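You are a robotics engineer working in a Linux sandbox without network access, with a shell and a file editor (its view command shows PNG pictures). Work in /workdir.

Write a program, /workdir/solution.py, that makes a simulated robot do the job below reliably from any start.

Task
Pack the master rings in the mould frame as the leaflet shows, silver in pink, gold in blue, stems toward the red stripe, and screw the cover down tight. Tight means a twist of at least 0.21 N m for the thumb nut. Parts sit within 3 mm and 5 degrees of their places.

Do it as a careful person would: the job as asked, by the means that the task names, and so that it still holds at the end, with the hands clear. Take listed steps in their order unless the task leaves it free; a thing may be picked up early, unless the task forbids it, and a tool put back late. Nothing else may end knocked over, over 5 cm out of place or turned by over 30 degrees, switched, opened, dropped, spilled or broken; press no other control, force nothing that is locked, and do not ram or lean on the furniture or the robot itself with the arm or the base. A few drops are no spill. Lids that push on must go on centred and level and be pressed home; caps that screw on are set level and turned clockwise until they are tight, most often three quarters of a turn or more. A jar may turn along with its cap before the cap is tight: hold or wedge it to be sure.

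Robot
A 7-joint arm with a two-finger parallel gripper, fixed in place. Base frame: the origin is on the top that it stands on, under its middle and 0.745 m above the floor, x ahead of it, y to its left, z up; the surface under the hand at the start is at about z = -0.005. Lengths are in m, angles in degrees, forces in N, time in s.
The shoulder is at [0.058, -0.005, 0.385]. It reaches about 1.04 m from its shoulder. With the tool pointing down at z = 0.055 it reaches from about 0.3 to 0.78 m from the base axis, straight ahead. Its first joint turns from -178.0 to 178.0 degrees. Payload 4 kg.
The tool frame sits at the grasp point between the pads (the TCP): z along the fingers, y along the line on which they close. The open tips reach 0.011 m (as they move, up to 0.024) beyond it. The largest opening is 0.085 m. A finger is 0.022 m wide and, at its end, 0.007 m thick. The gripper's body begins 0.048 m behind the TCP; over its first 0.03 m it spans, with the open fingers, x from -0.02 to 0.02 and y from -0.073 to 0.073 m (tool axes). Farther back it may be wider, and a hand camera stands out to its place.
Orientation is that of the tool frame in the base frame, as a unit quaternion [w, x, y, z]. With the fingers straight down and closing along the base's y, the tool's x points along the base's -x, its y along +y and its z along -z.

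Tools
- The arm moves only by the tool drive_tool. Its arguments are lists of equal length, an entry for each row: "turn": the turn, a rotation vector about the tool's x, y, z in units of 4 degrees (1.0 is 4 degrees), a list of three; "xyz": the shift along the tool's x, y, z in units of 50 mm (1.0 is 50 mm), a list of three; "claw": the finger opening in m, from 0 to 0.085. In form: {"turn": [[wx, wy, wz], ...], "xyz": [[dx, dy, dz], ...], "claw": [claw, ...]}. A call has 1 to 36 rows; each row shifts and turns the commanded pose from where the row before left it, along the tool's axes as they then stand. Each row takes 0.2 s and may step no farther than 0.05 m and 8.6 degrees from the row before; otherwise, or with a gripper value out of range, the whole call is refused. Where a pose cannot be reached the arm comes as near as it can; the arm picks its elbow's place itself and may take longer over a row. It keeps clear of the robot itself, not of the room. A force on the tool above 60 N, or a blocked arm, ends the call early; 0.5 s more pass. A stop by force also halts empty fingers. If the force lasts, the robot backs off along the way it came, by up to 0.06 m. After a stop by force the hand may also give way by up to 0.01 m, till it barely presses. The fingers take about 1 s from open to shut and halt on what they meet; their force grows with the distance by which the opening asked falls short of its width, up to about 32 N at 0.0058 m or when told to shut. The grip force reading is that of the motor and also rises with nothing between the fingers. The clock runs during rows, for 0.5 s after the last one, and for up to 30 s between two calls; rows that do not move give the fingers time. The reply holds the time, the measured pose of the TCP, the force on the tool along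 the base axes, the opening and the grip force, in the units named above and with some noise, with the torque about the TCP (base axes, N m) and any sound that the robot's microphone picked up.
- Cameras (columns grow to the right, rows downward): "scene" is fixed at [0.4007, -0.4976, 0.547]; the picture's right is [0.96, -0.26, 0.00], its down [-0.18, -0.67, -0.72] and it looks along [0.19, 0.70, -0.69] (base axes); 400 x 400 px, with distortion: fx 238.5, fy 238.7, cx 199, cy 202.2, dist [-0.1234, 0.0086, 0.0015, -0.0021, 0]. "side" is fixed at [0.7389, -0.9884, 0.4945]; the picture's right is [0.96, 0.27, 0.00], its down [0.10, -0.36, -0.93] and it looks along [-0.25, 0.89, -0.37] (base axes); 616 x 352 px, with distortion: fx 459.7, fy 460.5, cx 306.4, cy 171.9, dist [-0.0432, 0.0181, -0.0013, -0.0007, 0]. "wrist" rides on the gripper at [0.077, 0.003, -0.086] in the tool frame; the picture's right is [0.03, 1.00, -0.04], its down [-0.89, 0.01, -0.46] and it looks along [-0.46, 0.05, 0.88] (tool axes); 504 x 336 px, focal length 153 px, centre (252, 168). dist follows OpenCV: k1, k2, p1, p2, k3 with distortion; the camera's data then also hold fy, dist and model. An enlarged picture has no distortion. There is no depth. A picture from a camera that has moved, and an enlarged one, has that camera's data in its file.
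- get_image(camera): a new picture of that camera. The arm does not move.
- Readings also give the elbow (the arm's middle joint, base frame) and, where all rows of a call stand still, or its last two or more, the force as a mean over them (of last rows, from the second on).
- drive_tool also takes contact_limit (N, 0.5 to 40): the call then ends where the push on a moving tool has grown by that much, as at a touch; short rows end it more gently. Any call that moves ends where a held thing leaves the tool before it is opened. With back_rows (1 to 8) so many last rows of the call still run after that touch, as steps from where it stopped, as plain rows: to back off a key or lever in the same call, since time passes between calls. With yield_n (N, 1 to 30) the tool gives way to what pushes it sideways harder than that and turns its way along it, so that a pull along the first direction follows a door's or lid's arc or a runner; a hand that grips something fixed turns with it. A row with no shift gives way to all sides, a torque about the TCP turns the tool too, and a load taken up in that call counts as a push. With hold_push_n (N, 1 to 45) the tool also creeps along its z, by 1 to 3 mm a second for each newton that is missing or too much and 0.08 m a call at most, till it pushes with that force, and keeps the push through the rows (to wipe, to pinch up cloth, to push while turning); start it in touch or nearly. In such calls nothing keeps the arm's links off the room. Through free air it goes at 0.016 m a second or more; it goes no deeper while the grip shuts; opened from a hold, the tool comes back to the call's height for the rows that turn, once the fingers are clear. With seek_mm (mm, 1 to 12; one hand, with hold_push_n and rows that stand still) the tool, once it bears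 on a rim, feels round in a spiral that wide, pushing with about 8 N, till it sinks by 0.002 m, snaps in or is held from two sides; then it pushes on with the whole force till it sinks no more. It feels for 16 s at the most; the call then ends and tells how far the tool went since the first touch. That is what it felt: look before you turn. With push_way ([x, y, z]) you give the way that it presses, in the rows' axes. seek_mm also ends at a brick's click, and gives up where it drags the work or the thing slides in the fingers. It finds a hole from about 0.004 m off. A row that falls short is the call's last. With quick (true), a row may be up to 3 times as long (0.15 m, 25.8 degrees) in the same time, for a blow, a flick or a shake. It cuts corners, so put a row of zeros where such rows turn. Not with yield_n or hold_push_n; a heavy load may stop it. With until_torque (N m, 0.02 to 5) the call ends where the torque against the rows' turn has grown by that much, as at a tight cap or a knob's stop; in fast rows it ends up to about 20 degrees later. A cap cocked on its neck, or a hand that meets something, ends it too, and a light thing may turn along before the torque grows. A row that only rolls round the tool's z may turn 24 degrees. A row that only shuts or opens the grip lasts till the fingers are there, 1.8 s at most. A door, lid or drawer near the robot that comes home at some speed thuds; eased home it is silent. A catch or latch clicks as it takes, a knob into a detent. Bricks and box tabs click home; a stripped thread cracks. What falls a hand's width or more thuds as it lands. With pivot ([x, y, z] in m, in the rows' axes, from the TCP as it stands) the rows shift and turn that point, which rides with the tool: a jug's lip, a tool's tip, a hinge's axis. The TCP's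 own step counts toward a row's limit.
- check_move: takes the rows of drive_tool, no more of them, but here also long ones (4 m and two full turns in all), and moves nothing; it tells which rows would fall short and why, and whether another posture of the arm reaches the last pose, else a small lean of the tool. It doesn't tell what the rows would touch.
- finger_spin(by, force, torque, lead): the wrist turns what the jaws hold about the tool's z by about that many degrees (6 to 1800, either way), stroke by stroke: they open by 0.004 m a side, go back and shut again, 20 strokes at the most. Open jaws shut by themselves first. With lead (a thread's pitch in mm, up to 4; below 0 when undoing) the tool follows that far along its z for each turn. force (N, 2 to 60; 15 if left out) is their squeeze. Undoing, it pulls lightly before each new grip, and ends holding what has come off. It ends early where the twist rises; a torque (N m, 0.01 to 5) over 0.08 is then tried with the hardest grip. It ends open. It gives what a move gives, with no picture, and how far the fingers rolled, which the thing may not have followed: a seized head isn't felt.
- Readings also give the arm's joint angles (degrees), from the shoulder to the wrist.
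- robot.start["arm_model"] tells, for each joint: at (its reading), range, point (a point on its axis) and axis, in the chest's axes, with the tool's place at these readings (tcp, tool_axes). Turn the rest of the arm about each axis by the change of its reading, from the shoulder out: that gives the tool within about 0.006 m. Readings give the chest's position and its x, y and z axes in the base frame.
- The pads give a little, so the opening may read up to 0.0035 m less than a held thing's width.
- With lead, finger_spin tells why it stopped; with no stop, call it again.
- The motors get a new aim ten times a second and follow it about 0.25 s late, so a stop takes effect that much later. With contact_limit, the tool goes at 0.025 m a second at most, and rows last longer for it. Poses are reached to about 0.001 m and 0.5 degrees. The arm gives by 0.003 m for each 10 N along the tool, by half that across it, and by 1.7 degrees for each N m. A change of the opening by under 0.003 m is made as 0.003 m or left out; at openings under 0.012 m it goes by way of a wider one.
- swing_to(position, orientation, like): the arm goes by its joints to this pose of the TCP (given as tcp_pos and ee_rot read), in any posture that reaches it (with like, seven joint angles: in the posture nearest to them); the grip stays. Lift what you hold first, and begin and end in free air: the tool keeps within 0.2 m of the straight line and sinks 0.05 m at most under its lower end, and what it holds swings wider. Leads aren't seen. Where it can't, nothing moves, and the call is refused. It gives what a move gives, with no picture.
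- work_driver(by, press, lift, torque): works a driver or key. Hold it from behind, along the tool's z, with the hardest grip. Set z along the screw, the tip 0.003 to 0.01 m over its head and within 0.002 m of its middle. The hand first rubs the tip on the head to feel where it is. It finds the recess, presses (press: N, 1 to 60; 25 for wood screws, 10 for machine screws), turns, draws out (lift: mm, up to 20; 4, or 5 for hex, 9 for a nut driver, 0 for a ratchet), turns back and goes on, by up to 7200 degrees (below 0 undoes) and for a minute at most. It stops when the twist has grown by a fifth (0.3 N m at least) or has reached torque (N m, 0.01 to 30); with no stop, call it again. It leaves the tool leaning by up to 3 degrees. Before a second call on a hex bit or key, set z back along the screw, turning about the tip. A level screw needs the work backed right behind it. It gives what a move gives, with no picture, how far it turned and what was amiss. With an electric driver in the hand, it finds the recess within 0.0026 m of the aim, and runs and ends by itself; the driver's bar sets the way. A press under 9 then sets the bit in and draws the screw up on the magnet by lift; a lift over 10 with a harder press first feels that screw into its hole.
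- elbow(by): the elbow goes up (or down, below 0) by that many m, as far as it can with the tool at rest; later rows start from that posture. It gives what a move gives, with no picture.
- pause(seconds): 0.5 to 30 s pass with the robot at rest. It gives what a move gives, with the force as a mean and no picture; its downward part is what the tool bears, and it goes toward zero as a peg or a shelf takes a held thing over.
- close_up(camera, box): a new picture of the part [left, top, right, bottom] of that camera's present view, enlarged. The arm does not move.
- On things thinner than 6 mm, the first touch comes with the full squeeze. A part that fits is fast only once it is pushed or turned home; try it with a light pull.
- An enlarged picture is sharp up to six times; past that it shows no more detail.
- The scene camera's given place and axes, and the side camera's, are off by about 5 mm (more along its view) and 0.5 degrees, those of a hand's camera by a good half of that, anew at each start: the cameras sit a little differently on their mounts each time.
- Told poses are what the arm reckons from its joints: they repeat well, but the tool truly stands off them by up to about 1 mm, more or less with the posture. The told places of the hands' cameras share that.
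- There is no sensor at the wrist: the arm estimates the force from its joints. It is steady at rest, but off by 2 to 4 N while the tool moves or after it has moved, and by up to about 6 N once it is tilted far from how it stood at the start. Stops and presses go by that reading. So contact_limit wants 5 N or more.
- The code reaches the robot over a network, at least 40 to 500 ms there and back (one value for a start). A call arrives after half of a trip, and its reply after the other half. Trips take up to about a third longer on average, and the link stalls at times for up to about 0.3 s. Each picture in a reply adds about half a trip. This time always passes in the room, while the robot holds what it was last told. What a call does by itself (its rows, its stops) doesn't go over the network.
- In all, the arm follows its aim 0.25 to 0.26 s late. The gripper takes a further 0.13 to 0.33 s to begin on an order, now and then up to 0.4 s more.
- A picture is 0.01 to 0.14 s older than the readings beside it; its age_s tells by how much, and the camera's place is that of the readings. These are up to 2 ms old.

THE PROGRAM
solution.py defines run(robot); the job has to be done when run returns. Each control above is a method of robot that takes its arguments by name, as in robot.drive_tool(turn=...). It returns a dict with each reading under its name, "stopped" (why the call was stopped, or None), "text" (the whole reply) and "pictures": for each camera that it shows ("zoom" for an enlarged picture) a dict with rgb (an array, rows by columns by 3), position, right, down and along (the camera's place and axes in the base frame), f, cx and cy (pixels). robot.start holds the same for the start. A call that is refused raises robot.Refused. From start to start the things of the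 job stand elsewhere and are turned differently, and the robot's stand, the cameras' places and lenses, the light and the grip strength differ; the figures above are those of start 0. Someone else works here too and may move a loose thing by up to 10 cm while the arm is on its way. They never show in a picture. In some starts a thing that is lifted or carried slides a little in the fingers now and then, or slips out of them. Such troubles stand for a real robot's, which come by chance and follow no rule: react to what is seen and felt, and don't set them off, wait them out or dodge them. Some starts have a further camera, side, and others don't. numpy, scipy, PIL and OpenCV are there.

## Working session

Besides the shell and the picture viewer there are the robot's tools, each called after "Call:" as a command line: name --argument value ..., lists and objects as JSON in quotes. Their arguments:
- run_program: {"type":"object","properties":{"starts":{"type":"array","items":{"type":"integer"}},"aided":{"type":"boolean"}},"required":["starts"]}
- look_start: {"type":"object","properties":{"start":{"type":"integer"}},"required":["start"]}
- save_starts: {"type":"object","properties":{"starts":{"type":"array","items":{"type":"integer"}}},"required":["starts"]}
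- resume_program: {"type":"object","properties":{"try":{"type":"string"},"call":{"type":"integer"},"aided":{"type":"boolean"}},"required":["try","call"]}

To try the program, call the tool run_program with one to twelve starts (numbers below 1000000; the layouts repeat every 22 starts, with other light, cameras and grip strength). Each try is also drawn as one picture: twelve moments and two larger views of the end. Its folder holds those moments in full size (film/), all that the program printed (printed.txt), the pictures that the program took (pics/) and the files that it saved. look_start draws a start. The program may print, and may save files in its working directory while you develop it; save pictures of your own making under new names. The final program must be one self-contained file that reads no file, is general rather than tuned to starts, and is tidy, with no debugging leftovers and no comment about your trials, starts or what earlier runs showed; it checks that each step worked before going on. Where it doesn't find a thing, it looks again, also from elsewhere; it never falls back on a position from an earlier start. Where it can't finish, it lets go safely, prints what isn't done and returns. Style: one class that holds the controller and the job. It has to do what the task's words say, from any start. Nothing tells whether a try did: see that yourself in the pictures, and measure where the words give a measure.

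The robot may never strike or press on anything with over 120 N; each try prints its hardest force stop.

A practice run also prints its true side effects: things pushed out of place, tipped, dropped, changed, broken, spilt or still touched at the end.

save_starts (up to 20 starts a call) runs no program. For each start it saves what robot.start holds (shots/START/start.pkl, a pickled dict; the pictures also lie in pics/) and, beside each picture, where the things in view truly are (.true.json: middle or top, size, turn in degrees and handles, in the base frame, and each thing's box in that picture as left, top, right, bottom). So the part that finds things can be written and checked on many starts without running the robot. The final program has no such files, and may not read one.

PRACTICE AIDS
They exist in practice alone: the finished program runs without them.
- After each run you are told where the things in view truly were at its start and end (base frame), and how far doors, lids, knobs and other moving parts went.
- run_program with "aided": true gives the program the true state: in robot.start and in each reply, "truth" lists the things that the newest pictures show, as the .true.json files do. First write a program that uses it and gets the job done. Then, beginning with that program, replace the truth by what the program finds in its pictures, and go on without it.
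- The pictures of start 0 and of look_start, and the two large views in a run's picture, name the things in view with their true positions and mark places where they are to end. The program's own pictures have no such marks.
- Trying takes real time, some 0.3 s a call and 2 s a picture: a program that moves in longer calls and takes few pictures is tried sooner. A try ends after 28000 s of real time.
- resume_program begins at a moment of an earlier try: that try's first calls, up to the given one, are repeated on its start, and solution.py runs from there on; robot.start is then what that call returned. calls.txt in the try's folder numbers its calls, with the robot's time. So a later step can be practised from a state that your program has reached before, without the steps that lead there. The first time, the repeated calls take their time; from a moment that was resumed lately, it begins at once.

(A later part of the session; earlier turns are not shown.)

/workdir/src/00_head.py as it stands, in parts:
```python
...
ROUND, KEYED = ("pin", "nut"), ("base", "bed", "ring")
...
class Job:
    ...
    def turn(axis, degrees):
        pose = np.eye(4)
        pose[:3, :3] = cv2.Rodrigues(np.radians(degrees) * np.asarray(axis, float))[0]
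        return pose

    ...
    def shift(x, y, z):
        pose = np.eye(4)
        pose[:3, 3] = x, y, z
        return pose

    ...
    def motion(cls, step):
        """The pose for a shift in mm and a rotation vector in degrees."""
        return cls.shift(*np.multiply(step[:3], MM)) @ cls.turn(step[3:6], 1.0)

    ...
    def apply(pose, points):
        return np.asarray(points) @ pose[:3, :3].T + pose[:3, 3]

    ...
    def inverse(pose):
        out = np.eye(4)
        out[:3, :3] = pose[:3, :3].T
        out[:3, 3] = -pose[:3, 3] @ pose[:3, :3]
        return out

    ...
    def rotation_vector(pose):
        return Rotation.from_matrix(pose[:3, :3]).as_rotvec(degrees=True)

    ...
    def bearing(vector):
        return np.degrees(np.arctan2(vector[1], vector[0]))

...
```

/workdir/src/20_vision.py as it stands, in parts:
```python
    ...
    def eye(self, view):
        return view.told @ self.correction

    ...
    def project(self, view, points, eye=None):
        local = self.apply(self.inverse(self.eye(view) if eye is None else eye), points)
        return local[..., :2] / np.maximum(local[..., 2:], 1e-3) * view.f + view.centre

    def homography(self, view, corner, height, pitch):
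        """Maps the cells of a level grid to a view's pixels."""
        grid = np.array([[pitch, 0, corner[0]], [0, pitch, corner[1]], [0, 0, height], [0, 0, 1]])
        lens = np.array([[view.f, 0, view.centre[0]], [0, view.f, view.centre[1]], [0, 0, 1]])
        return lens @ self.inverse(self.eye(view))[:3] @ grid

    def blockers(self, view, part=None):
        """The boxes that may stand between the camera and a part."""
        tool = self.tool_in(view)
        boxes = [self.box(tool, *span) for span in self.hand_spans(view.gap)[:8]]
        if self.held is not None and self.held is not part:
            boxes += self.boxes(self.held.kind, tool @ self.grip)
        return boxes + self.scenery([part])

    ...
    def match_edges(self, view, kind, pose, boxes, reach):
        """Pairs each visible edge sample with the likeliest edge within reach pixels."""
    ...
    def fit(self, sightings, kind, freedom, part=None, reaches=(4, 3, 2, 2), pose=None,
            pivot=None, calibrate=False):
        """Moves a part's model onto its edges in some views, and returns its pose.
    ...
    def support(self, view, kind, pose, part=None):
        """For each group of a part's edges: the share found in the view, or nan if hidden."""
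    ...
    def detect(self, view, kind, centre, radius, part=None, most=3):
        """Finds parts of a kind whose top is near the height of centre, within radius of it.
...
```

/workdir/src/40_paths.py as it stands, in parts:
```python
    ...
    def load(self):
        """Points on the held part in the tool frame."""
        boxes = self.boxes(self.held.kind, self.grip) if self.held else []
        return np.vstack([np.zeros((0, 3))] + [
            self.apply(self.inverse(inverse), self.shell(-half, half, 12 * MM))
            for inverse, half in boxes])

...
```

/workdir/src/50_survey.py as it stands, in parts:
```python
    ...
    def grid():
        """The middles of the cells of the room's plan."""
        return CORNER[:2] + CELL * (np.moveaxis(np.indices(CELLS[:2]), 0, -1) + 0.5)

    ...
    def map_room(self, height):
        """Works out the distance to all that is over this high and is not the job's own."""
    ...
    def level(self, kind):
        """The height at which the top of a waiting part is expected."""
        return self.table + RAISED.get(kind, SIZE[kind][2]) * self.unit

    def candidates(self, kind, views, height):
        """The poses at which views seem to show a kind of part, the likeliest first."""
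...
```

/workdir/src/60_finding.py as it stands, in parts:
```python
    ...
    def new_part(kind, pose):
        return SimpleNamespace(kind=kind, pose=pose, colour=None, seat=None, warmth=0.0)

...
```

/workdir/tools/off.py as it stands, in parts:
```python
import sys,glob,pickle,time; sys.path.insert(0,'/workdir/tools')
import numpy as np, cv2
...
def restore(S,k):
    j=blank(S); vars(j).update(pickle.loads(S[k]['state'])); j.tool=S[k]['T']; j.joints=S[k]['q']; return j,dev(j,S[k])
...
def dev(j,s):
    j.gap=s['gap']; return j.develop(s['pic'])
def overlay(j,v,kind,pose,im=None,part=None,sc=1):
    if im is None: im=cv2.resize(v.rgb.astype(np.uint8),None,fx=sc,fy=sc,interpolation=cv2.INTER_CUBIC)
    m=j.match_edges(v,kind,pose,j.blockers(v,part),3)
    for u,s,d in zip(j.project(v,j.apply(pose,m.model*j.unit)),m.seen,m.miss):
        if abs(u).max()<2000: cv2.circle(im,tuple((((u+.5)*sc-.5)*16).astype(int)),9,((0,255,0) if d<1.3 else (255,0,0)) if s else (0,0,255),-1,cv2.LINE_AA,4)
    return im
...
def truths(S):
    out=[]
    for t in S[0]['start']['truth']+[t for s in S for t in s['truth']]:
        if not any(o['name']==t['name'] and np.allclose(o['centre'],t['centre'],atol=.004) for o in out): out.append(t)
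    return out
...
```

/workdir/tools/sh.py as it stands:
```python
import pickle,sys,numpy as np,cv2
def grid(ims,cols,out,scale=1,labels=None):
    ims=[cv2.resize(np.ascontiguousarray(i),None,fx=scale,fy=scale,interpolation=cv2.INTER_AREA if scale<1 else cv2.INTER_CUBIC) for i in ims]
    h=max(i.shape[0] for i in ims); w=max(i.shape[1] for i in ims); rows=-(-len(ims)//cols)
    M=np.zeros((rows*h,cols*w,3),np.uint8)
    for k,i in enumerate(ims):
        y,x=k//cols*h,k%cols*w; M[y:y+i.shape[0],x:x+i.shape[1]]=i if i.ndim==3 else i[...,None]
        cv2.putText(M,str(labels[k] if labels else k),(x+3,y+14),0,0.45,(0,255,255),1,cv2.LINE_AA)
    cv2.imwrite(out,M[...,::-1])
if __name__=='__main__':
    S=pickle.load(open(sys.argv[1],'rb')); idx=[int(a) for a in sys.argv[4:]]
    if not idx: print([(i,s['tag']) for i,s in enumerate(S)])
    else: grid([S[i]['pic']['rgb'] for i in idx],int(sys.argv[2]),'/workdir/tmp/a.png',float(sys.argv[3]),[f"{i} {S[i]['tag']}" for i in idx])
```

```bash
cd /workdir && cat > tmp/ba.py <<'EOF'
import sys; sys.path.insert(0,'tools')
from off import *
from scipy.optimize import least_squares
S=pickle.load(open(sys.argv[1],'rb'))
for k,s in enumerate(S):
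    if 'sweep' not in s['who']: print(k,s['who'].split('/')[-3:],np.round(s['q']).astype(int), s['T'][:3,3]*1e3, round(s['pic']['f']), s['pic'].get('age_s'))
for t in truths(S): print(t['name'],t['centre'],t['size'],t['yaw'])
EOF
python3 tmp/ba.py runs/014_start23/shots.pkl | cut -c1-170 | head -100; grep -n "#1[0-9][0-9] " runs/014_start23/log.txt | cut -c1-220 | head -30
```

```text
57 ['take_stock', 'find_base', 'look'] [-18 -11   1 130   0  51   1] [295.7 -78.2 340.7] 328 0.048
58 ['take_stock', 'find_base', 'look'] [ -14   26    2  130   -2   24 -122] [362.8 -80.6 168.8] 302 0.042
59 ['take_stock', 'find_base', 'look'] [-18  19  -1 135   1  26 -40] [320.4 -83.1 188.4] 322 0.033
60 ['take_stock', 'find_base', 'look'] [-26  14  -2 130   0  36  46] [ 325.2 -113.1  227.7] 384 0.02
61 ['take_stock', 'find_base', 'look'] [-26  33  -1 130   2  18 125] [ 352.6 -135.5  129.7] 254 0.023
62 ['inspect', 'sight', 'look'] [-54  39  -1  96   1  45  92] [ 352.9 -392.1  179.1] 305 0.019
63 ['inspect', 'sight', 'look'] [-54  53  -1  74   1  53  93] [ 407.  -472.6  138.3] 276 0.039
64 ['inspect', 'sight', 'look'] [ 18   3  -6 137   1  55   0] [186.6  55.  265.4] 398 0.019
65 ['inspect', 'sight', 'look'] [ 38  33  -6 138  -4  23 -16] [189.4 157.5 129.1] 280 0.046
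66 ['inspect', 'sight', 'look'] [-12  43   0 103   0  34  54] [513.9 -95.4 122.2] 548 0.033
67 ['inspect', 'sight', 'look'] [-3 51  1 88 -1 41 45] [592.3 -30.2 105.3] 960 0.027
68 ['inspect', 'sight', 'look'] [-18  51   1  82  -1  46  53] [ 590.1 -171.6  121.2] 543 0.03
69 ['inspect', 'sight', 'look'] [-10  60   2  64  -2  56  46] [ 672.6 -114.4  105.5] 960 0.024
70 ['inspect', 'sight', 'look'] [ 53  33   0 138   2   9  -1] [223.3 223.2 119.2] 392 0.021
71 ['inspect', 'sight', 'look'] [ 53  40  -1 120   2  20  -1] [283.9 304.9 100.2] 564 0.044
72 ['inspect', 'sight', 'look'] [  7  34   0 130   1  16  57] [381.9  37.  119.8] 395 0.048
73 ['inspect', 'sight', 'look'] [ 19  41   1 118  -2  22  47] [426.7 126.1 100.3] 572 0.028
74 ['inspect', 'sight', 'look'] [ 25  33  -1 134   2  13  57] [325.5 131.1 123. ] 392 0.022
75 ['inspect', 'sight', 'look'] [ 40  39   1 123  -1  19  46] [335.5 230.8 105.9] 572 0.049
76 ['inspect', 'sight', 'look'] [-35  70  -1  39  -1  56  99] [ 700.4 -429.4  126.6] 387 0.019
77 ['inspect', 'sight', 'look'] [-30  58  -1  71   0  37  94] [ 652.8 -339.8  117.6] 498 0.023
78 ['inspect', 'sight', 'look'] [-14  34   0 124  -1  22  58] [406.  -83.7 130.9] 403 0.017
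79 ['inspect', 'sight', 'look'] [ -1  41   2 111  -3  28  47] [481.  -16.5 113.7] 604 0.027
80 ['inspect', 'sight', 'look'] [ -8  33  -2 127   2  19  56] [397.3 -38.4 131.5] 399 0.037
81 ['inspect', 'sight', 'look'] [  6  40   0 114   0  26  45] [462.6  42.1 113.6] 501 0.021
82 ['inspect', 'sight', 'look'] [  3  33   0 138   1   8  46] [335.6  16.5 115.3] 404 0.047
83 ['inspect', 'sight', 'look'] [ 81  59  10  92   4 -15 -60] [266.1 703.6 112.8] 436 0.021
84 ['inspect', 'sight', 'look'] [76 65 -1 52  1 64 -7] [215.1 643.7 114. ] 379 0.029
85 ['inspect', 'sight', 'look'] [ 73  54   0  79   5  32 -13] [266.2 616.7 115. ] 285 0.026
86 ['inspect', 'sight', 'look'] [ 62  38   0 100   0  28   1] [309.1 489.8 187. ] 376 0.023
87 ['inspect', 'sight', 'look'] [ 84  51  -2 115 -30 -33 -34] [190.  597.9 123.8] 360 0.026
88 ['inspect', 'sight', 'look'] [ 59  51   1 111 -10 -26 -41] [414.5 533.9 131.7] 293 0.04
89 ['inspect', 'sight', 'look'] [ 64  45  -1  87   7  34 -18] [336.1 544.1 178.7] 368 0.024
147 ['inspect', 'sight', 'look'] [ -8  38   0 112   0  29 103] [469.5 -56.2 131.5] 398 0.023
148 ['inspect', 'sight', 'look'] [  8  39   2 116  -2  25  92] [459.3  43.7 115.4] 504 0.047
149 ['inspect', 'sight', 'look'] [-12  36  -2 128   3  16 104] [387.4 -62.9 113.9] 401 0.04
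150 ['inspect', 'sight', 'look'] [-38  43   0  93   0  44 102] [ 458.1 -309.5  154.6] 342 0.034
151 ['inspect', 'sight', 'look'] [-25  46   1  96  -1  37  90] [ 508.1 -213.4  116.9] 347 0.021
152 ['inspect', 'sight', 'look'] [-37  44   0  93   0  43 101] [ 461.1 -307.9  147.2] 355 0.021
153 ['inspect', 'sight', 'look'] [-28  38  -1 107   1  34  95] [ 449.5 -205.6  145.7] 960 0.021
154 ['inspect', 'sight', 'look'] [-38  44   0  93  -1  43 102] [ 460.4 -309.1  145.9] 354 0.028
155 ['inspect', 'sight', 'look'] [-29  45   1  94   1  56  94] [ 422.4 -217.2  145.3] 960 0.025
156 ['inspect', 'sight', 'look'] [-37  44   1  94  -1  43 102] [ 459.6 -308.3  148.4] 357 0.035
157 ['inspect', 'sight', 'look'] [-30  45   1  94   1  56  95] [ 422.3 -216.4  145.2] 960 0.018
215 ['inspect', 'sight', 'look'] [-37  44   1  93  -1  43 102] [ 460.  -309.1  147.8] 357 0.021
216 ['inspect', 'sight', 'look'] [-30  45   1  94   0  56  95] [ 422.1 -217.3  145. ] 960 0.038
217 ['inspect', 'sight', 'look'] [-38  44   0  93   0  43 101] [ 459.6 -308.7  148.1] 358 0.022
218 ['inspect', 'sight', 'look'] [-30  45   0  94   1  56  94] [ 422.2 -216.5  145.6] 960 0.042
219 ['inspect', 'sight', 'look'] [-37  44   1  94  -1  43 102] [ 459.4 -308.3  147. ] 358 0.026
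220 ['inspect', 'sight', 'look'] [-30  45   1  95   1  55  95] [ 422.  -217.1  145. ] 960 0.036
mould clamp base [0.339, -0.101, 0.02] [0.189, 0.124, 0.056] -139.0
double mould frame [0.372, -0.375, 0.001] [0.175, 0.096, 0.019] 63.0
cover plate [0.227, 0.071, 0.005] [0.175, 0.096, 0.027] 135.0
guide pin [0.463, -0.169, 0.016] [0.008, 0.008, 0.04] 96.0
rubber bed [0.28, 0.302, -0.002] [0.046, 0.072, 0.012] 48.0
master ring [0.444, 0.034, 0.014] [0.023, 0.051, 0.006] -70.0
rubber pad [0.333, 0.228, 0.007] [0.046, 0.072, 0.006] -74.0
guide pin [0.487, -0.201, 0.016] [0.008, 0.008, 0.04] -113.0
rubber bed [0.423, 0.124, -0.002] [0.046, 0.072, 0.012] 141.0
master ring [0.463, -0.022, 0.014] [0.023, 0.051, 0.006] -71.0
rubber pad [0.693, -0.317, 0.007] [0.046, 0.072, 0.006] -76.0
thumb nut [0.588, -0.031, -0.001] [0.029, 0.029, 0.015] 69.0
thumb nut [0.668, -0.114, -0.001] [0.029, 0.029, 0.015] -35.0
ring rest [0.467, 0.012, 0.003] [0.112, 0.037, 0.023] -71.0
pin block [0.502, -0.221, 0.0] [0.169, 0.044, 0.016] -53.0
leaflet [0.602, 0.179, 0.12] [0.406, 0.186, 0.257] -46.0
talc jar [0.305, 0.486, 0.041] [0.083, 0.083, 0.099] -22.0
wooden block [0.333, 0.228, -0.002] [0.034, 0.065, 0.012] -74.0
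wooden block [0.693, -0.317, -0.002] [0.034, 0.065, 0.012] -76.0
scrap tray [0.758, -0.578, 0.004] [0.15, 0.105, 0.024] -106.0
mould carton [0.823, -0.027, 0.028] [0.126, 0.09, 0.073] -52.0
shellac jar [0.153, 0.765, 0.041] [0.083, 0.083, 0.099] -58.0
stone sorting board [-0.212, 0.674, -0.005] [0.187, 0.147, 0.006] -49.0
100:#100 shot 49 assemble/take_stock/survey/sweep/look
101:#101 shot 50 assemble/take_stock/survey/sweep/look
102:#102 t130.2 assemble/take_stock/survey/sweep/lookout/swing 0  [311.  395.5 444.2] q [ 51  -1  -6 112   0  33   0] F [-0.8, -0.3, 0.0] M [0.1, 0.0, -0.09] gap 85.3 0.0 
103:#103 t131.6 assemble/take_stock/survey/sweep/lookout/swing/rest 0 {'seconds': 0.5} [311.3 395.1 444.2] q [ 51  -1  -6 112   0  33   0] F [-0.7, -0.3, 0.0] M [0.09, 0.0, -0.09] gap 85.3 0.1 
104:#104 shot 51 assemble/take_stock/survey/sweep/look
105:#105 shot 52 assemble/take_stock/survey/sweep/look
106:#106 shot 53 assemble/take_stock/survey/sweep/look
107:#107 t135.6 assemble/take_stock/survey/sweep/lookout/swing 0  [225.7 405.3 414. ] q [ 66  -3  -1 120  -1  27   2] F [0.3, 0.8, -1.7] M [0.06, 0.11, -0.01] gap 85.3 0.0 
108:#108 t137.0 assemble/take_stock/survey/sweep/lookout/swing/rest 0 {'seconds': 0.5} [226.2 405.5 414.2] q [ 66  -3  -1 120  -2  28   2] F [0.5, 0.8, -1.7] M [0.08, 0.11, 0.01] gap 85.3 0.1 
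109:#109 shot 54 assemble/take_stock/survey/sweep/look
110:#110 shot 55 assemble/take_stock/survey/sweep/look
111:#111 shot 56 assemble/take_stock/survey/sweep/look
112:#112 t159.3 assemble/take_stock/find_base/travel 2  [226.2 405.5 414.3] q [ 66  -3  -1 120  -2  28   2] F [0.5, 0.8, -1.8] M [0.08, 0.12, 0.0] gap 85.3 0.0 
113:#113 t161.8 assemble/take_stock/find_base/travel/swing 0  [352.7 237.9 384.3] q [ 42  -6   2 124   0  35   0] F [-0.6, -0.9, -0.7] M [0.2, -0.02, 0.05] gap 85.3 0.0 
114:#114 t164.2 assemble/take_stock/find_base/travel/swing 0  [368.6  57.4 359.9] q [ 10  -9   0 127  -1  43   1] F [-0.5, -0.2, 0.2] M [0.02, 0.08, -0.03] gap 85.3 0.1 
115:#115 t166.6 assemble/take_stock/find_base/travel/swing 0  [295.2 -77.3 341.7] q [-18 -11   1 130   0  51   1] F [1.2, -0.3, -0.8] M [0.07, 0.11, 0.08] gap 85.3 0.0 
116:#116 t168.0 assemble/take_stock/find_base/travel/swing/rest 0 {'seconds': 0.5} [295.6 -77.1 341.6] q [-18 -11   1 130   0  51   1] F [1.2, -0.3, -0.9] M [0.07, 0.12, 0.07] gap 85.3 0.1 
117:#117 t169.4 assemble/take_stock/find_base/travel 2  [295.7 -78.2 340.7] q [-18 -11   1 130   0  51   1] F [0.8, 0.5, -0.7] M [0.01, 0.06, 0.04] gap 85.3 0.1 
118:#118 shot 57 assemble/take_stock/find_base/look
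119:#119 t171.6 assemble/take_stock/find_base/travel 2  [295.7 -78.2 340.8] q [-18 -11   1 130   0  51   1] F [0.8, 0.4, -0.7] M [0.01, 0.07, 0.04] gap 85.3 0.0 
120:#120 t178.9 assemble/take_stock/find_base/travel/swing 0  [363.8 -79.7 169. ] q [ -14   26    2  129   -1   25 -122] F [0.9, -0.4, -2.0] M [0.06, 0.13, 0.06] gap 85.3 0.1 
121:#121 t180.4 assemble/take_stock/find_base/travel/swing/rest 0 {'seconds': 0.5} [363.8 -79.7 169.1] q [ -14   26    2  129   -1   25 -122] F [0.8, -0.4, -2.0] M [0.07, 0.12, 0.05] gap 85.3 0.0 
122:#122 t181.8 assemble/take_stock/find_base/travel 2  [362.8 -80.6 168.8] q [ -14   26    2  130   -2   24 -122] F [1.3, -0.7, 0.0] M [0.12, 0.27, 0.01] gap 85.3 0.0 
123:#123 shot 58 assemble/take_stock/find_base/look
124:#124 t184.0 assemble/take_stock/find_base/travel 2  [362.9 -80.6 168.9] q [ -14   26    2  130   -2   24 -122] F [1.3, -0.6, 0.0] M [0.1, 0.28, 0.01] gap 85.3 0.1 
125:#125 t189.3 assemble/take_stock/find_base/travel/swing 0  [320.4 -83.1 188.5] q [-19  19  -1 136   0  25 -40] F [2.2, 1.1, -2.7] M [-0.11, 0.32, 0.03] gap 85.3 0.0 
126:#126 t190.9 assemble/take_stock/find_base/travel/swing/rest 0 {'seconds': 0.5} [320.3 -83.1 188.4] q [-19  19  -1 136   0  25 -40] F [2.2, 1.1, -2.7] M [-0.1, 0.32, 0.02] gap 85.3 0.0 
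127:#127 t192.2 assemble/take_stock/find_base/travel 2  [320.4 -83.1 188.4] q [-18  19  -1 135   1  26 -40] F [0.9, -0.9, -1.0] M [0.18, 0.16, 0.03] gap 85.3 0.0 
128:#128 shot 59 assemble/take_stock/find_base/look
129:#129 t194.4 assemble/take_stock/find_base/travel 2  [320.4 -83.1 188.4] q [-18  19  -1 135   1  26 -40] F [1.0, -0.8, -1.0] M [0.17, 0.17, 0.04] gap 85.3 0.0 
```

```bash
cd /workdir && cat > tools/ba.py <<'EOF'
import sys; sys.path.insert(0,'/workdir/tools')
from off import *
from scipy.optimize import least_squares
from scipy.sparse import lil_matrix
def collect(S,last=None,kinds=None,sweeps=False):
    last=len(S)-1 if last is None else last
    j,_=restore(S,last); obs=[]
    for k,s in enumerate(S[:last+1]):
        if 'sweep' in s['who'] and not (sweeps and s['tag']=='zoom'): continue
        v=dev(j,s)
        for pi,p in enumerate(j.parts):
            if kinds and p.kind not in kinds: continue
            u=j.project(v,p.pose[None,:3,3])[0]; d=np.linalg.norm(j.eye(v)[:3,3]-p.pose[:3,3])
            if not(0<u[0]<504 and 0<u[1]<336) or (d>0.5 and not sweeps): continue
            q=j.fit([(v,p.pose)],p.kind,(3,3,3,0,0,0 if p.kind in ROUND else 3),p,(6,4,3,2))
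            sup=j.support(v,p.kind,q,p)
            if np.isnan(sup).any() or sup[:2].min()<0.85: continue
            m=j.match_edges(v,p.kind,q,j.blockers(v,p),2); obs.append((k,pi,v,m))
    return j,obs
def solve(j,obs,camfree=(1,1,1,1,1,1,0,0,0),pv=0,dims=False,fixbase=True):
    n=len(j.parts); ks=sorted({o[0] for o in obs})
    def res(x,split=False):
        c=x[:9]*camfree; out=[]
        for k,pi,v,m in obs:
            p=j.parts[pi]; y=x[10+5*pi:15+5*pi]
            pose=p.pose@j.motion([y[0],y[1],y[2]*(not(fixbase and p.kind=='base')),0,0,y[3]])
            w=x[10+5*n+3*ks.index(k):][:3]*pv
            loc=j.apply(j.inverse(j.shift(*w*1e-3)@v.told@j.motion(c[:6])),j.apply(pose,m.model*j.unit*(1+x[9]/100+dims*y[4]/100)))
            px=loc[:,:2]/loc[:,2:]*v.f*(1+c[6]/100)+v.centre+c[7:9]*v.f/160
            e=((px-m.target)*m.normal).sum(1)*np.sqrt(m.weight); out.append(e/np.sqrt(len(e)/30))
        if split: return out
        return np.concatenate(out+[x[:10+5*n]*0.003,x[10+5*n:]*0.3])
    x=least_squares(res,np.zeros(10+5*n+3*len(ks)*(pv>0)+3*len(ks)*(pv==0)),loss='soft_l1',f_scale=0.5,max_nfev=12).x
    return x,res(x,True),ks
if __name__=='__main__':
    S=pickle.load(open(sys.argv[1],'rb')); j,obs=collect(S,int(sys.argv[2]) if len(sys.argv)>2 else None,('base','frame','cover','bed','pad','block'))
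    print(len(obs),'obs; unit',j.unit,'corr',j.correction[:3,3]*1e3,j.rotation_vector(j.correction))
    n=len(j.parts)
    for name,kw in [('cam',{}),('cam+f',dict(camfree=(1,)*7+(0,0))),('cam+f+c',dict(camfree=(1,)*9)),('cam+dims',dict(dims=True)),('cam+pv',dict(pv=0.5))]:
        x,r,ks=solve(j,obs,**kw)
        print(name,'rms %.3f'%np.sqrt(np.mean(np.concatenate(r)**2)),x[:9],'unit %.4f'%(j.unit*1e3*(1+x[9]/100)))
        print('   z',[(p.kind,round(p.pose[2,3]*1e3+x[12+5*i],1),round(x[14+5*i],2)) for i,p in enumerate(j.parts) if any(o[1]==i for o in obs)])
        if 'pv' in kw:
            for k,w in zip(ks,x[10+5*n:].reshape(-1,3)*0.5): print(k,np.round(S[k]['q']).astype(int),w.round(2),[j.parts[o[1]].kind for o in obs if o[0]==k])
EOF
time python3 tools/ba.py runs/014_start23/shots.pkl | cut -c1-250
```

```text
35 obs; unit 0.0010188010264154566 corr [1.656 3.651 3.982] [ 0.187 -0.257  0.123]
cam rms 0.167 [ 1.175  3.386  2.142  0.045 -0.057 -0.133 -0.    -0.     0.   ] unit 1.0267
   z [('base', np.float64(6.0), np.float64(-0.0)), ('frame', np.float64(10.9), np.float64(-0.0)), ('cover', np.float64(-3.2), np.float64(0.0)), ('bed', np.float64(4.3), np.float64(-0.0)), ('bed', np.float64(4.1), np.float64(-0.0)), ('pad', np.float64
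cam+f rms 0.168 [ 1.189  3.393  2.034  0.048 -0.062 -0.135  0.053 -0.    -0.   ] unit 1.0267
   z [('base', np.float64(6.0), np.float64(0.0)), ('frame', np.float64(10.9), np.float64(-0.0)), ('cover', np.float64(-3.2), np.float64(0.0)), ('bed', np.float64(4.3), np.float64(0.0)), ('bed', np.float64(4.1), np.float64(-0.0)), ('pad', np.float64(1
cam+f+c rms 0.167 [ 1.279  3.539  1.813  0.016 -0.06  -0.135  0.135  0.056  0.185] unit 1.0267
   z [('base', np.float64(6.0), np.float64(-0.0)), ('frame', np.float64(10.9), np.float64(-0.0)), ('cover', np.float64(-3.2), np.float64(0.0)), ('bed', np.float64(4.3), np.float64(-0.0)), ('bed', np.float64(4.1), np.float64(0.0)), ('pad', np.float64(
cam+dims rms 0.113 [ 1.158  3.33   2.416  0.048 -0.063 -0.13   0.    -0.     0.   ] unit 1.0289
   z [('base', np.float64(6.0), np.float64(-0.37)), ('frame', np.float64(10.3), np.float64(0.0)), ('cover', np.float64(-3.5), np.float64(-0.2)), ('bed', np.float64(3.9), np.float64(0.14)), ('bed', np.float64(3.7), np.float64(0.22)), ('pad', np.float6
cam+pv rms 0.080 [ 1.218  3.799  2.194  0.072 -0.081 -0.058  0.    -0.     0.   ] unit 1.0261
   z [('base', np.float64(6.0), np.float64(-0.0)), ('frame', np.float64(11.4), np.float64(-0.0)), ('cover', np.float64(-3.1), np.float64(-0.0)), ('bed', np.float64(5.0), np.float64(0.0)), ('bed', np.float64(5.0), np.float64(0.0)), ('pad', np.float64(
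57 [-18 -11   1 130   0  51   1] [ 0.03  0.17 -0.05] ['cover', 'bed', 'block']
58 [ -14   26    2  130   -2   24 -122] [-0.32  0.05 -0.5 ] ['cover', 'block']
60 [-26  14  -2 130   0  36  46] [-0.28  0.08  0.14] ['cover']
61 [-26  33  -1 130   2  18 125] [-0.   -0.   -0.18] ['base']
62 [-54  39  -1  96   1  45  92] [ 0.07 -0.11 -0.06] ['frame']
63 [-54  53  -1  74   1  53  93] [-0.07  0.11  0.06] ['frame']
64 [ 18   3  -6 137   1  55   0] [ 0.15  0.38 -0.1 ] ['cover']
65 [ 38  33  -6 138  -4  23 -16] [ 0.18  0.11 -0.42] ['cover']
70 [ 53  33   0 138   2   9  -1] [0.25 0.15 0.05] ['bed', 'pad']
71 [ 53  40  -1 120   2  20  -1] [ 0.14 -0.28  0.01] ['bed', 'pad']
72 [  7  34   0 130   1  16  57] [-0.14 -0.09 -0.26] ['bed']
73 [ 19  41   1 118  -2  22  47] [-0.25 -0.46 -0.08] ['bed']
74 [ 25  33  -1 134   2  13  57] [-0.13  0.1  -0.28] ['pad']
75 [ 40  39   1 123  -1  19  46] [-0.26  0.03  0.22] ['pad']
76 [-35  70  -1  39  -1  56  99] [-0.34  0.39 -0.07] ['pad']
77 [-30  58  -1  71   0  37  94] [ 0.34 -0.39  0.07] ['pad']
80 [ -8  33  -2 127   2  19  56] [-0.4   0.34  0.03] ['bed']
81 [  6  40   0 114   0  26  45] [-0.49 -0.2   0.26] ['bed']
82 [  3  33   0 138   1   8  46] [0.   0.05 0.14] ['bed']
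150 [-38  43   0  93   0  44 102] [ 0.   -0.36  0.06] ['block']
151 [-25  46   1  96  -1  37  90] [ 0.31  0.18 -0.16] ['block']
152 [-37  44   0  93   0  43 101] [ 0.17 -0.03  0.07] ['block']
153 [-28  38  -1 107   1  34  95] [0.19 0.41 0.38] ['block']
154 [-38  44   0  93  -1  43 102] [ 0.05 -0.21 -0.14] ['block']
156 [-37  44   1  94  -1  43 102] [-0.05 -0.22 -0.05] ['block']
215 [-37  44   1  93  -1  43 102] [ 0.05 -0.2  -0.09] ['block']
217 [-38  44   0  93   0  43 101] [ 0.13 -0.01 -0.08] ['block']
218 [-30  45   0  94   1  56  94] [0.17 0.13 0.53] ['block']
219 [-37  44   1  94  -1  43 102] [ 0.18 -0.29 -0.05] ['block']
220 [-30  45   1  95   1  55  95] [0.2  0.14 0.41] ['block']
real	0m24.007s
user	0m32.935s
sys	0m0.306s
```

```bash
cd /workdir && cat > tmp/b.py <<'EOF'
import sys; sys.path.insert(0,'tools')
from off import *
S=pickle.load(open('runs/014_start23/shots.pkl','rb'))
j,_=restore(S,len(S)-1); ims=[]
for k in range(57,62):
    v=dev(j,S[k]); p=j.base
    q=j.fit([(v,p.pose)],'base',(3,3,3,0,0,3),p,(6,4,3,2))
    print(k,j.support(v,'base',p.pose,p),j.support(v,'base',q,p),(q-p.pose)[:3,3]*1e3)
    ims.append(overlay(j,v,'base',q,None,p,1.5))
grid(ims[1:],2,'tmp/a.png')
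EOF
python3 tmp/b.py
```

```text
57 [0.68  1.    0.821 1.   ] [0.72  1.    0.821 0.958] [-0.086 -0.217  0.071]
58 [0.78  1.    0.964 1.   ] [0.76  1.    0.964 1.   ] [-0.015  0.052 -0.035]
59 [0.75 1.   1.   1.  ] [0.73 1.   1.   1.  ] [ 0.164 -0.046  0.204]
60 [0.72  1.    0.964 1.   ] [0.74  1.    0.893 0.958] [-0.132  0.054 -0.057]
61 [0.88  1.    0.929 1.   ] [0.88  1.    0.929 1.   ] [ 0.04  -0.006 -0.035]
```

View /workdir/tmp/a.png

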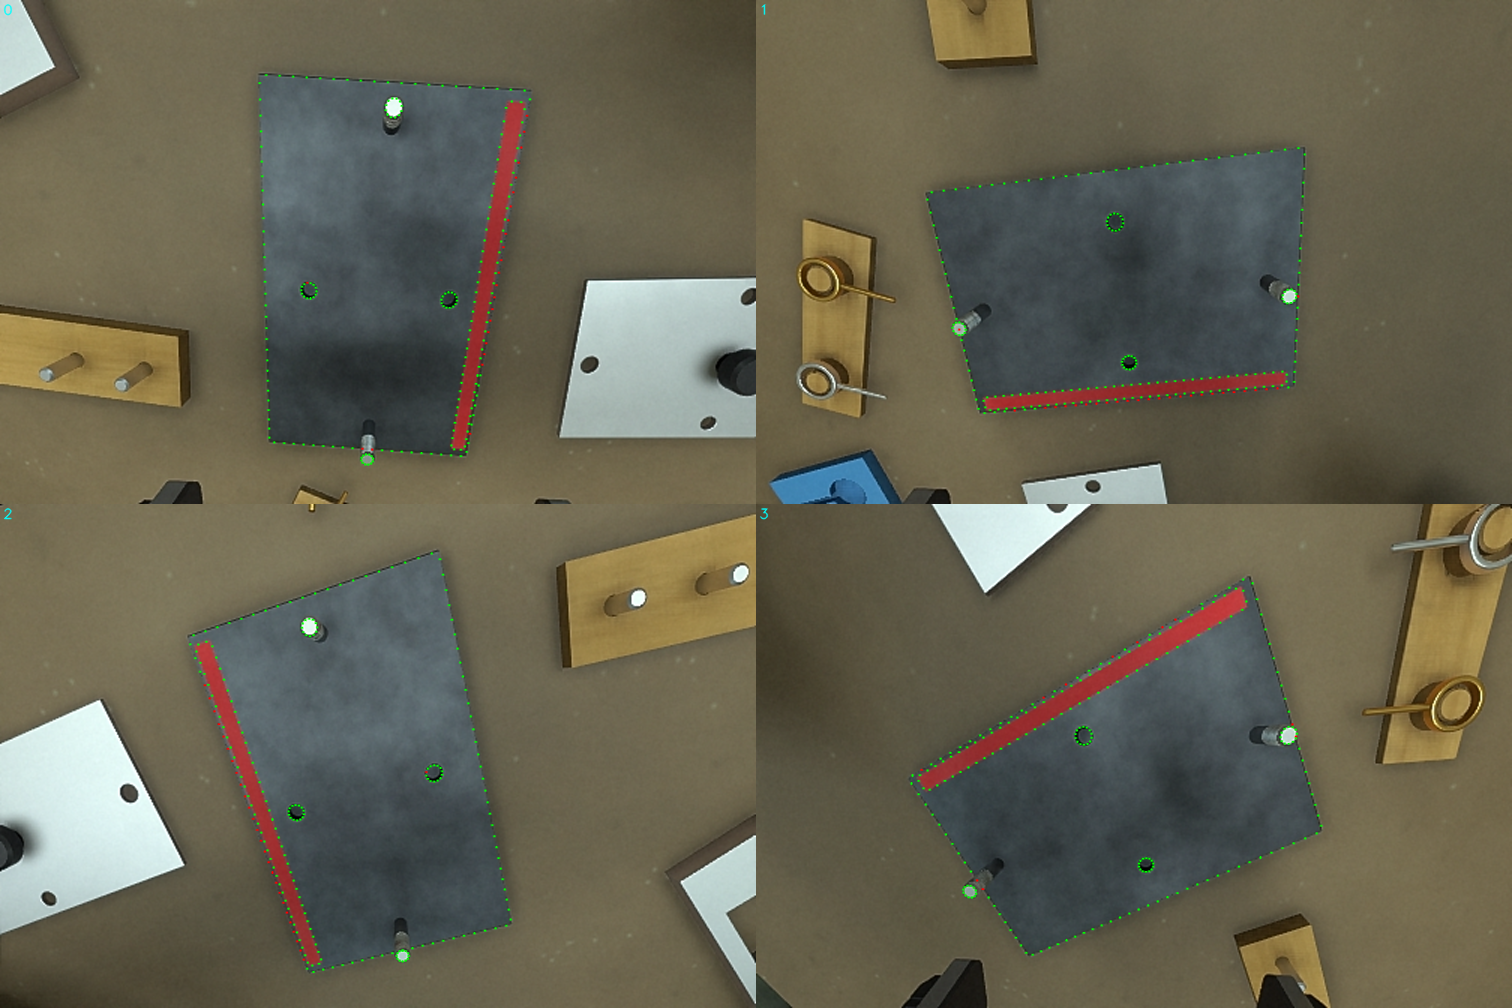

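```bash
cd /workdir && cat > tmp/b.py <<'EOF'
import sys; sys.path.insert(0,'tools')
from off import *
S=pickle.load(open('runs/014_start23/shots.pkl','rb'))
j,_=restore(S,83); j.heights=S[0]['heights']; j.map_room(.08); ims=[]
c=np.array([.502,-.221,j.level('block')])
for k in range(57):
    if S[k]['tag']!='zoom': continue
    v=dev(j,S[k]); u=j.project(v,c[None])[0]
    if 0<u[0]<504 and 0<u[1]<336:
        p=j.shift(*c)@j.turn(Z,126.3)
        middle = np.linalg.solve(j.homography(v, (0, 0), c[2], 1), [*v.size / 2, 1])
        print(k,j.support(v,'block',p),[(round(s,2),(q[:2,3]*1e3).round()) for s,q in j.detect(v,'block',np.r_[middle[:2] / middle[2], c[2]],.3,most=4)])
        ims.append(overlay(j,v,'block',p))
views=[dev(j,S[k]) for k in range(57) if S[k]['tag']=='zoom']
print([(q[:2,3]*1e3).round() for q in j.candidates('block',views,c[2])])
for k in (80,147):
    jj,v=restore(S,k); p=jj.new_part('ring',jj.shift(.4577,.038,jj.level('ring'))@jj.turn(Z,-71))
    h=jj.detect(v,'ring',p.pose[:3,3],.03,p,5); print(k,[(round(s,2),(q[:2,3]*1e3).round(),round(jj.bearing(q[:3,0]))) for s,q in h]); ims.append(overlay(jj,v,'ring',h[0][1]))
grid(ims[-6:],3,'tmp/a.png')
EOF
python3 tmp/b.py | sed 's/np.float64//g; s/array//g'
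```

```text
11 [0.87] [((1.0), ([ 502., -219.])), ((0.7), ([ 475., -183.])), ((0.67), ([314., -82.])), ((0.66), ([254.,  90.]))]
13 [0.902] [((1.0), ([ 502., -220.])), ((0.62), ([314., -83.])), ((0.61), ([ 372., -124.])), ((0.49), ([500., 197.]))]
15 [1.] [((1.0), ([ 502., -221.])), ((0.61), ([328., -73.])), ((0.57), ([ 373., -125.])), ((0.5), ([297., -42.]))]
17 [1.] [((1.0), ([ 503., -221.])), ((0.66), ([ 373., -126.])), ((0.65), ([315., -84.])), ((0.46), ([290., -49.]))]
19 [0.88] [((1.0), ([ 503., -223.])), ((0.67), ([324., -68.])), ((0.64), ([316., -86.])), ((0.61), ([ 373., -127.]))]
22 [0.857] [((0.71), ([314., -88.])), ((0.55), ([ 374., -130.])), ((0.43), ([ 210., -364.])), ((0.31), ([ 348., -368.]))]
[([ 502., -219.]), ([ 396., -390.]), ([379., 634.]), ([475., 523.]), ([243.,  99.]), ([266., 766.]), ([428., 574.]), ([316., -86.]), ([470., 216.]), ([794., -39.]), ([215.,  62.]), ([ 373., -126.]), ([-63., 903.]), ([543., 445.]), ([528., 153.]), ([380., 241.]), ([917.,  35.]), ([814., -65.]), ([ 475., -183.]), ([865., 110.]), ([592., 346.]), ([757., 223.]), ([626., 311.]), ([ 335., -574.]), ([941., -19.]), ([-199.,  941.]), ([780., 199.]), ([ 20., 222.]), ([   3., -877.]), ([ 406., -656.]), ([ 475., -727.]), ([-244.,  644.]), ([-137.,  231.]), ([ 369., -613.]), ([-167.,  709.]), ([645.,  36.]), ([ 444., -696.]), ([691., 311.]), ([297., -42.])]
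80 [((0.58), ([457.,  37.]), -70), ((0.32), ([461.,  57.]), 35), ((0.28), ([443.,  51.]), 24), ((0.27), ([430.,  38.]), 33), ((0.19), ([436.,  19.]), 34)]
147 [((0.6), ([458.,  38.]), -70), ((0.37), ([462.,  57.]), 35), ((0.35), ([439.,  41.]), 18), ((0.33), ([445.,  50.]), 24), ((0.24), ([438.,  20.]), 35)]
```

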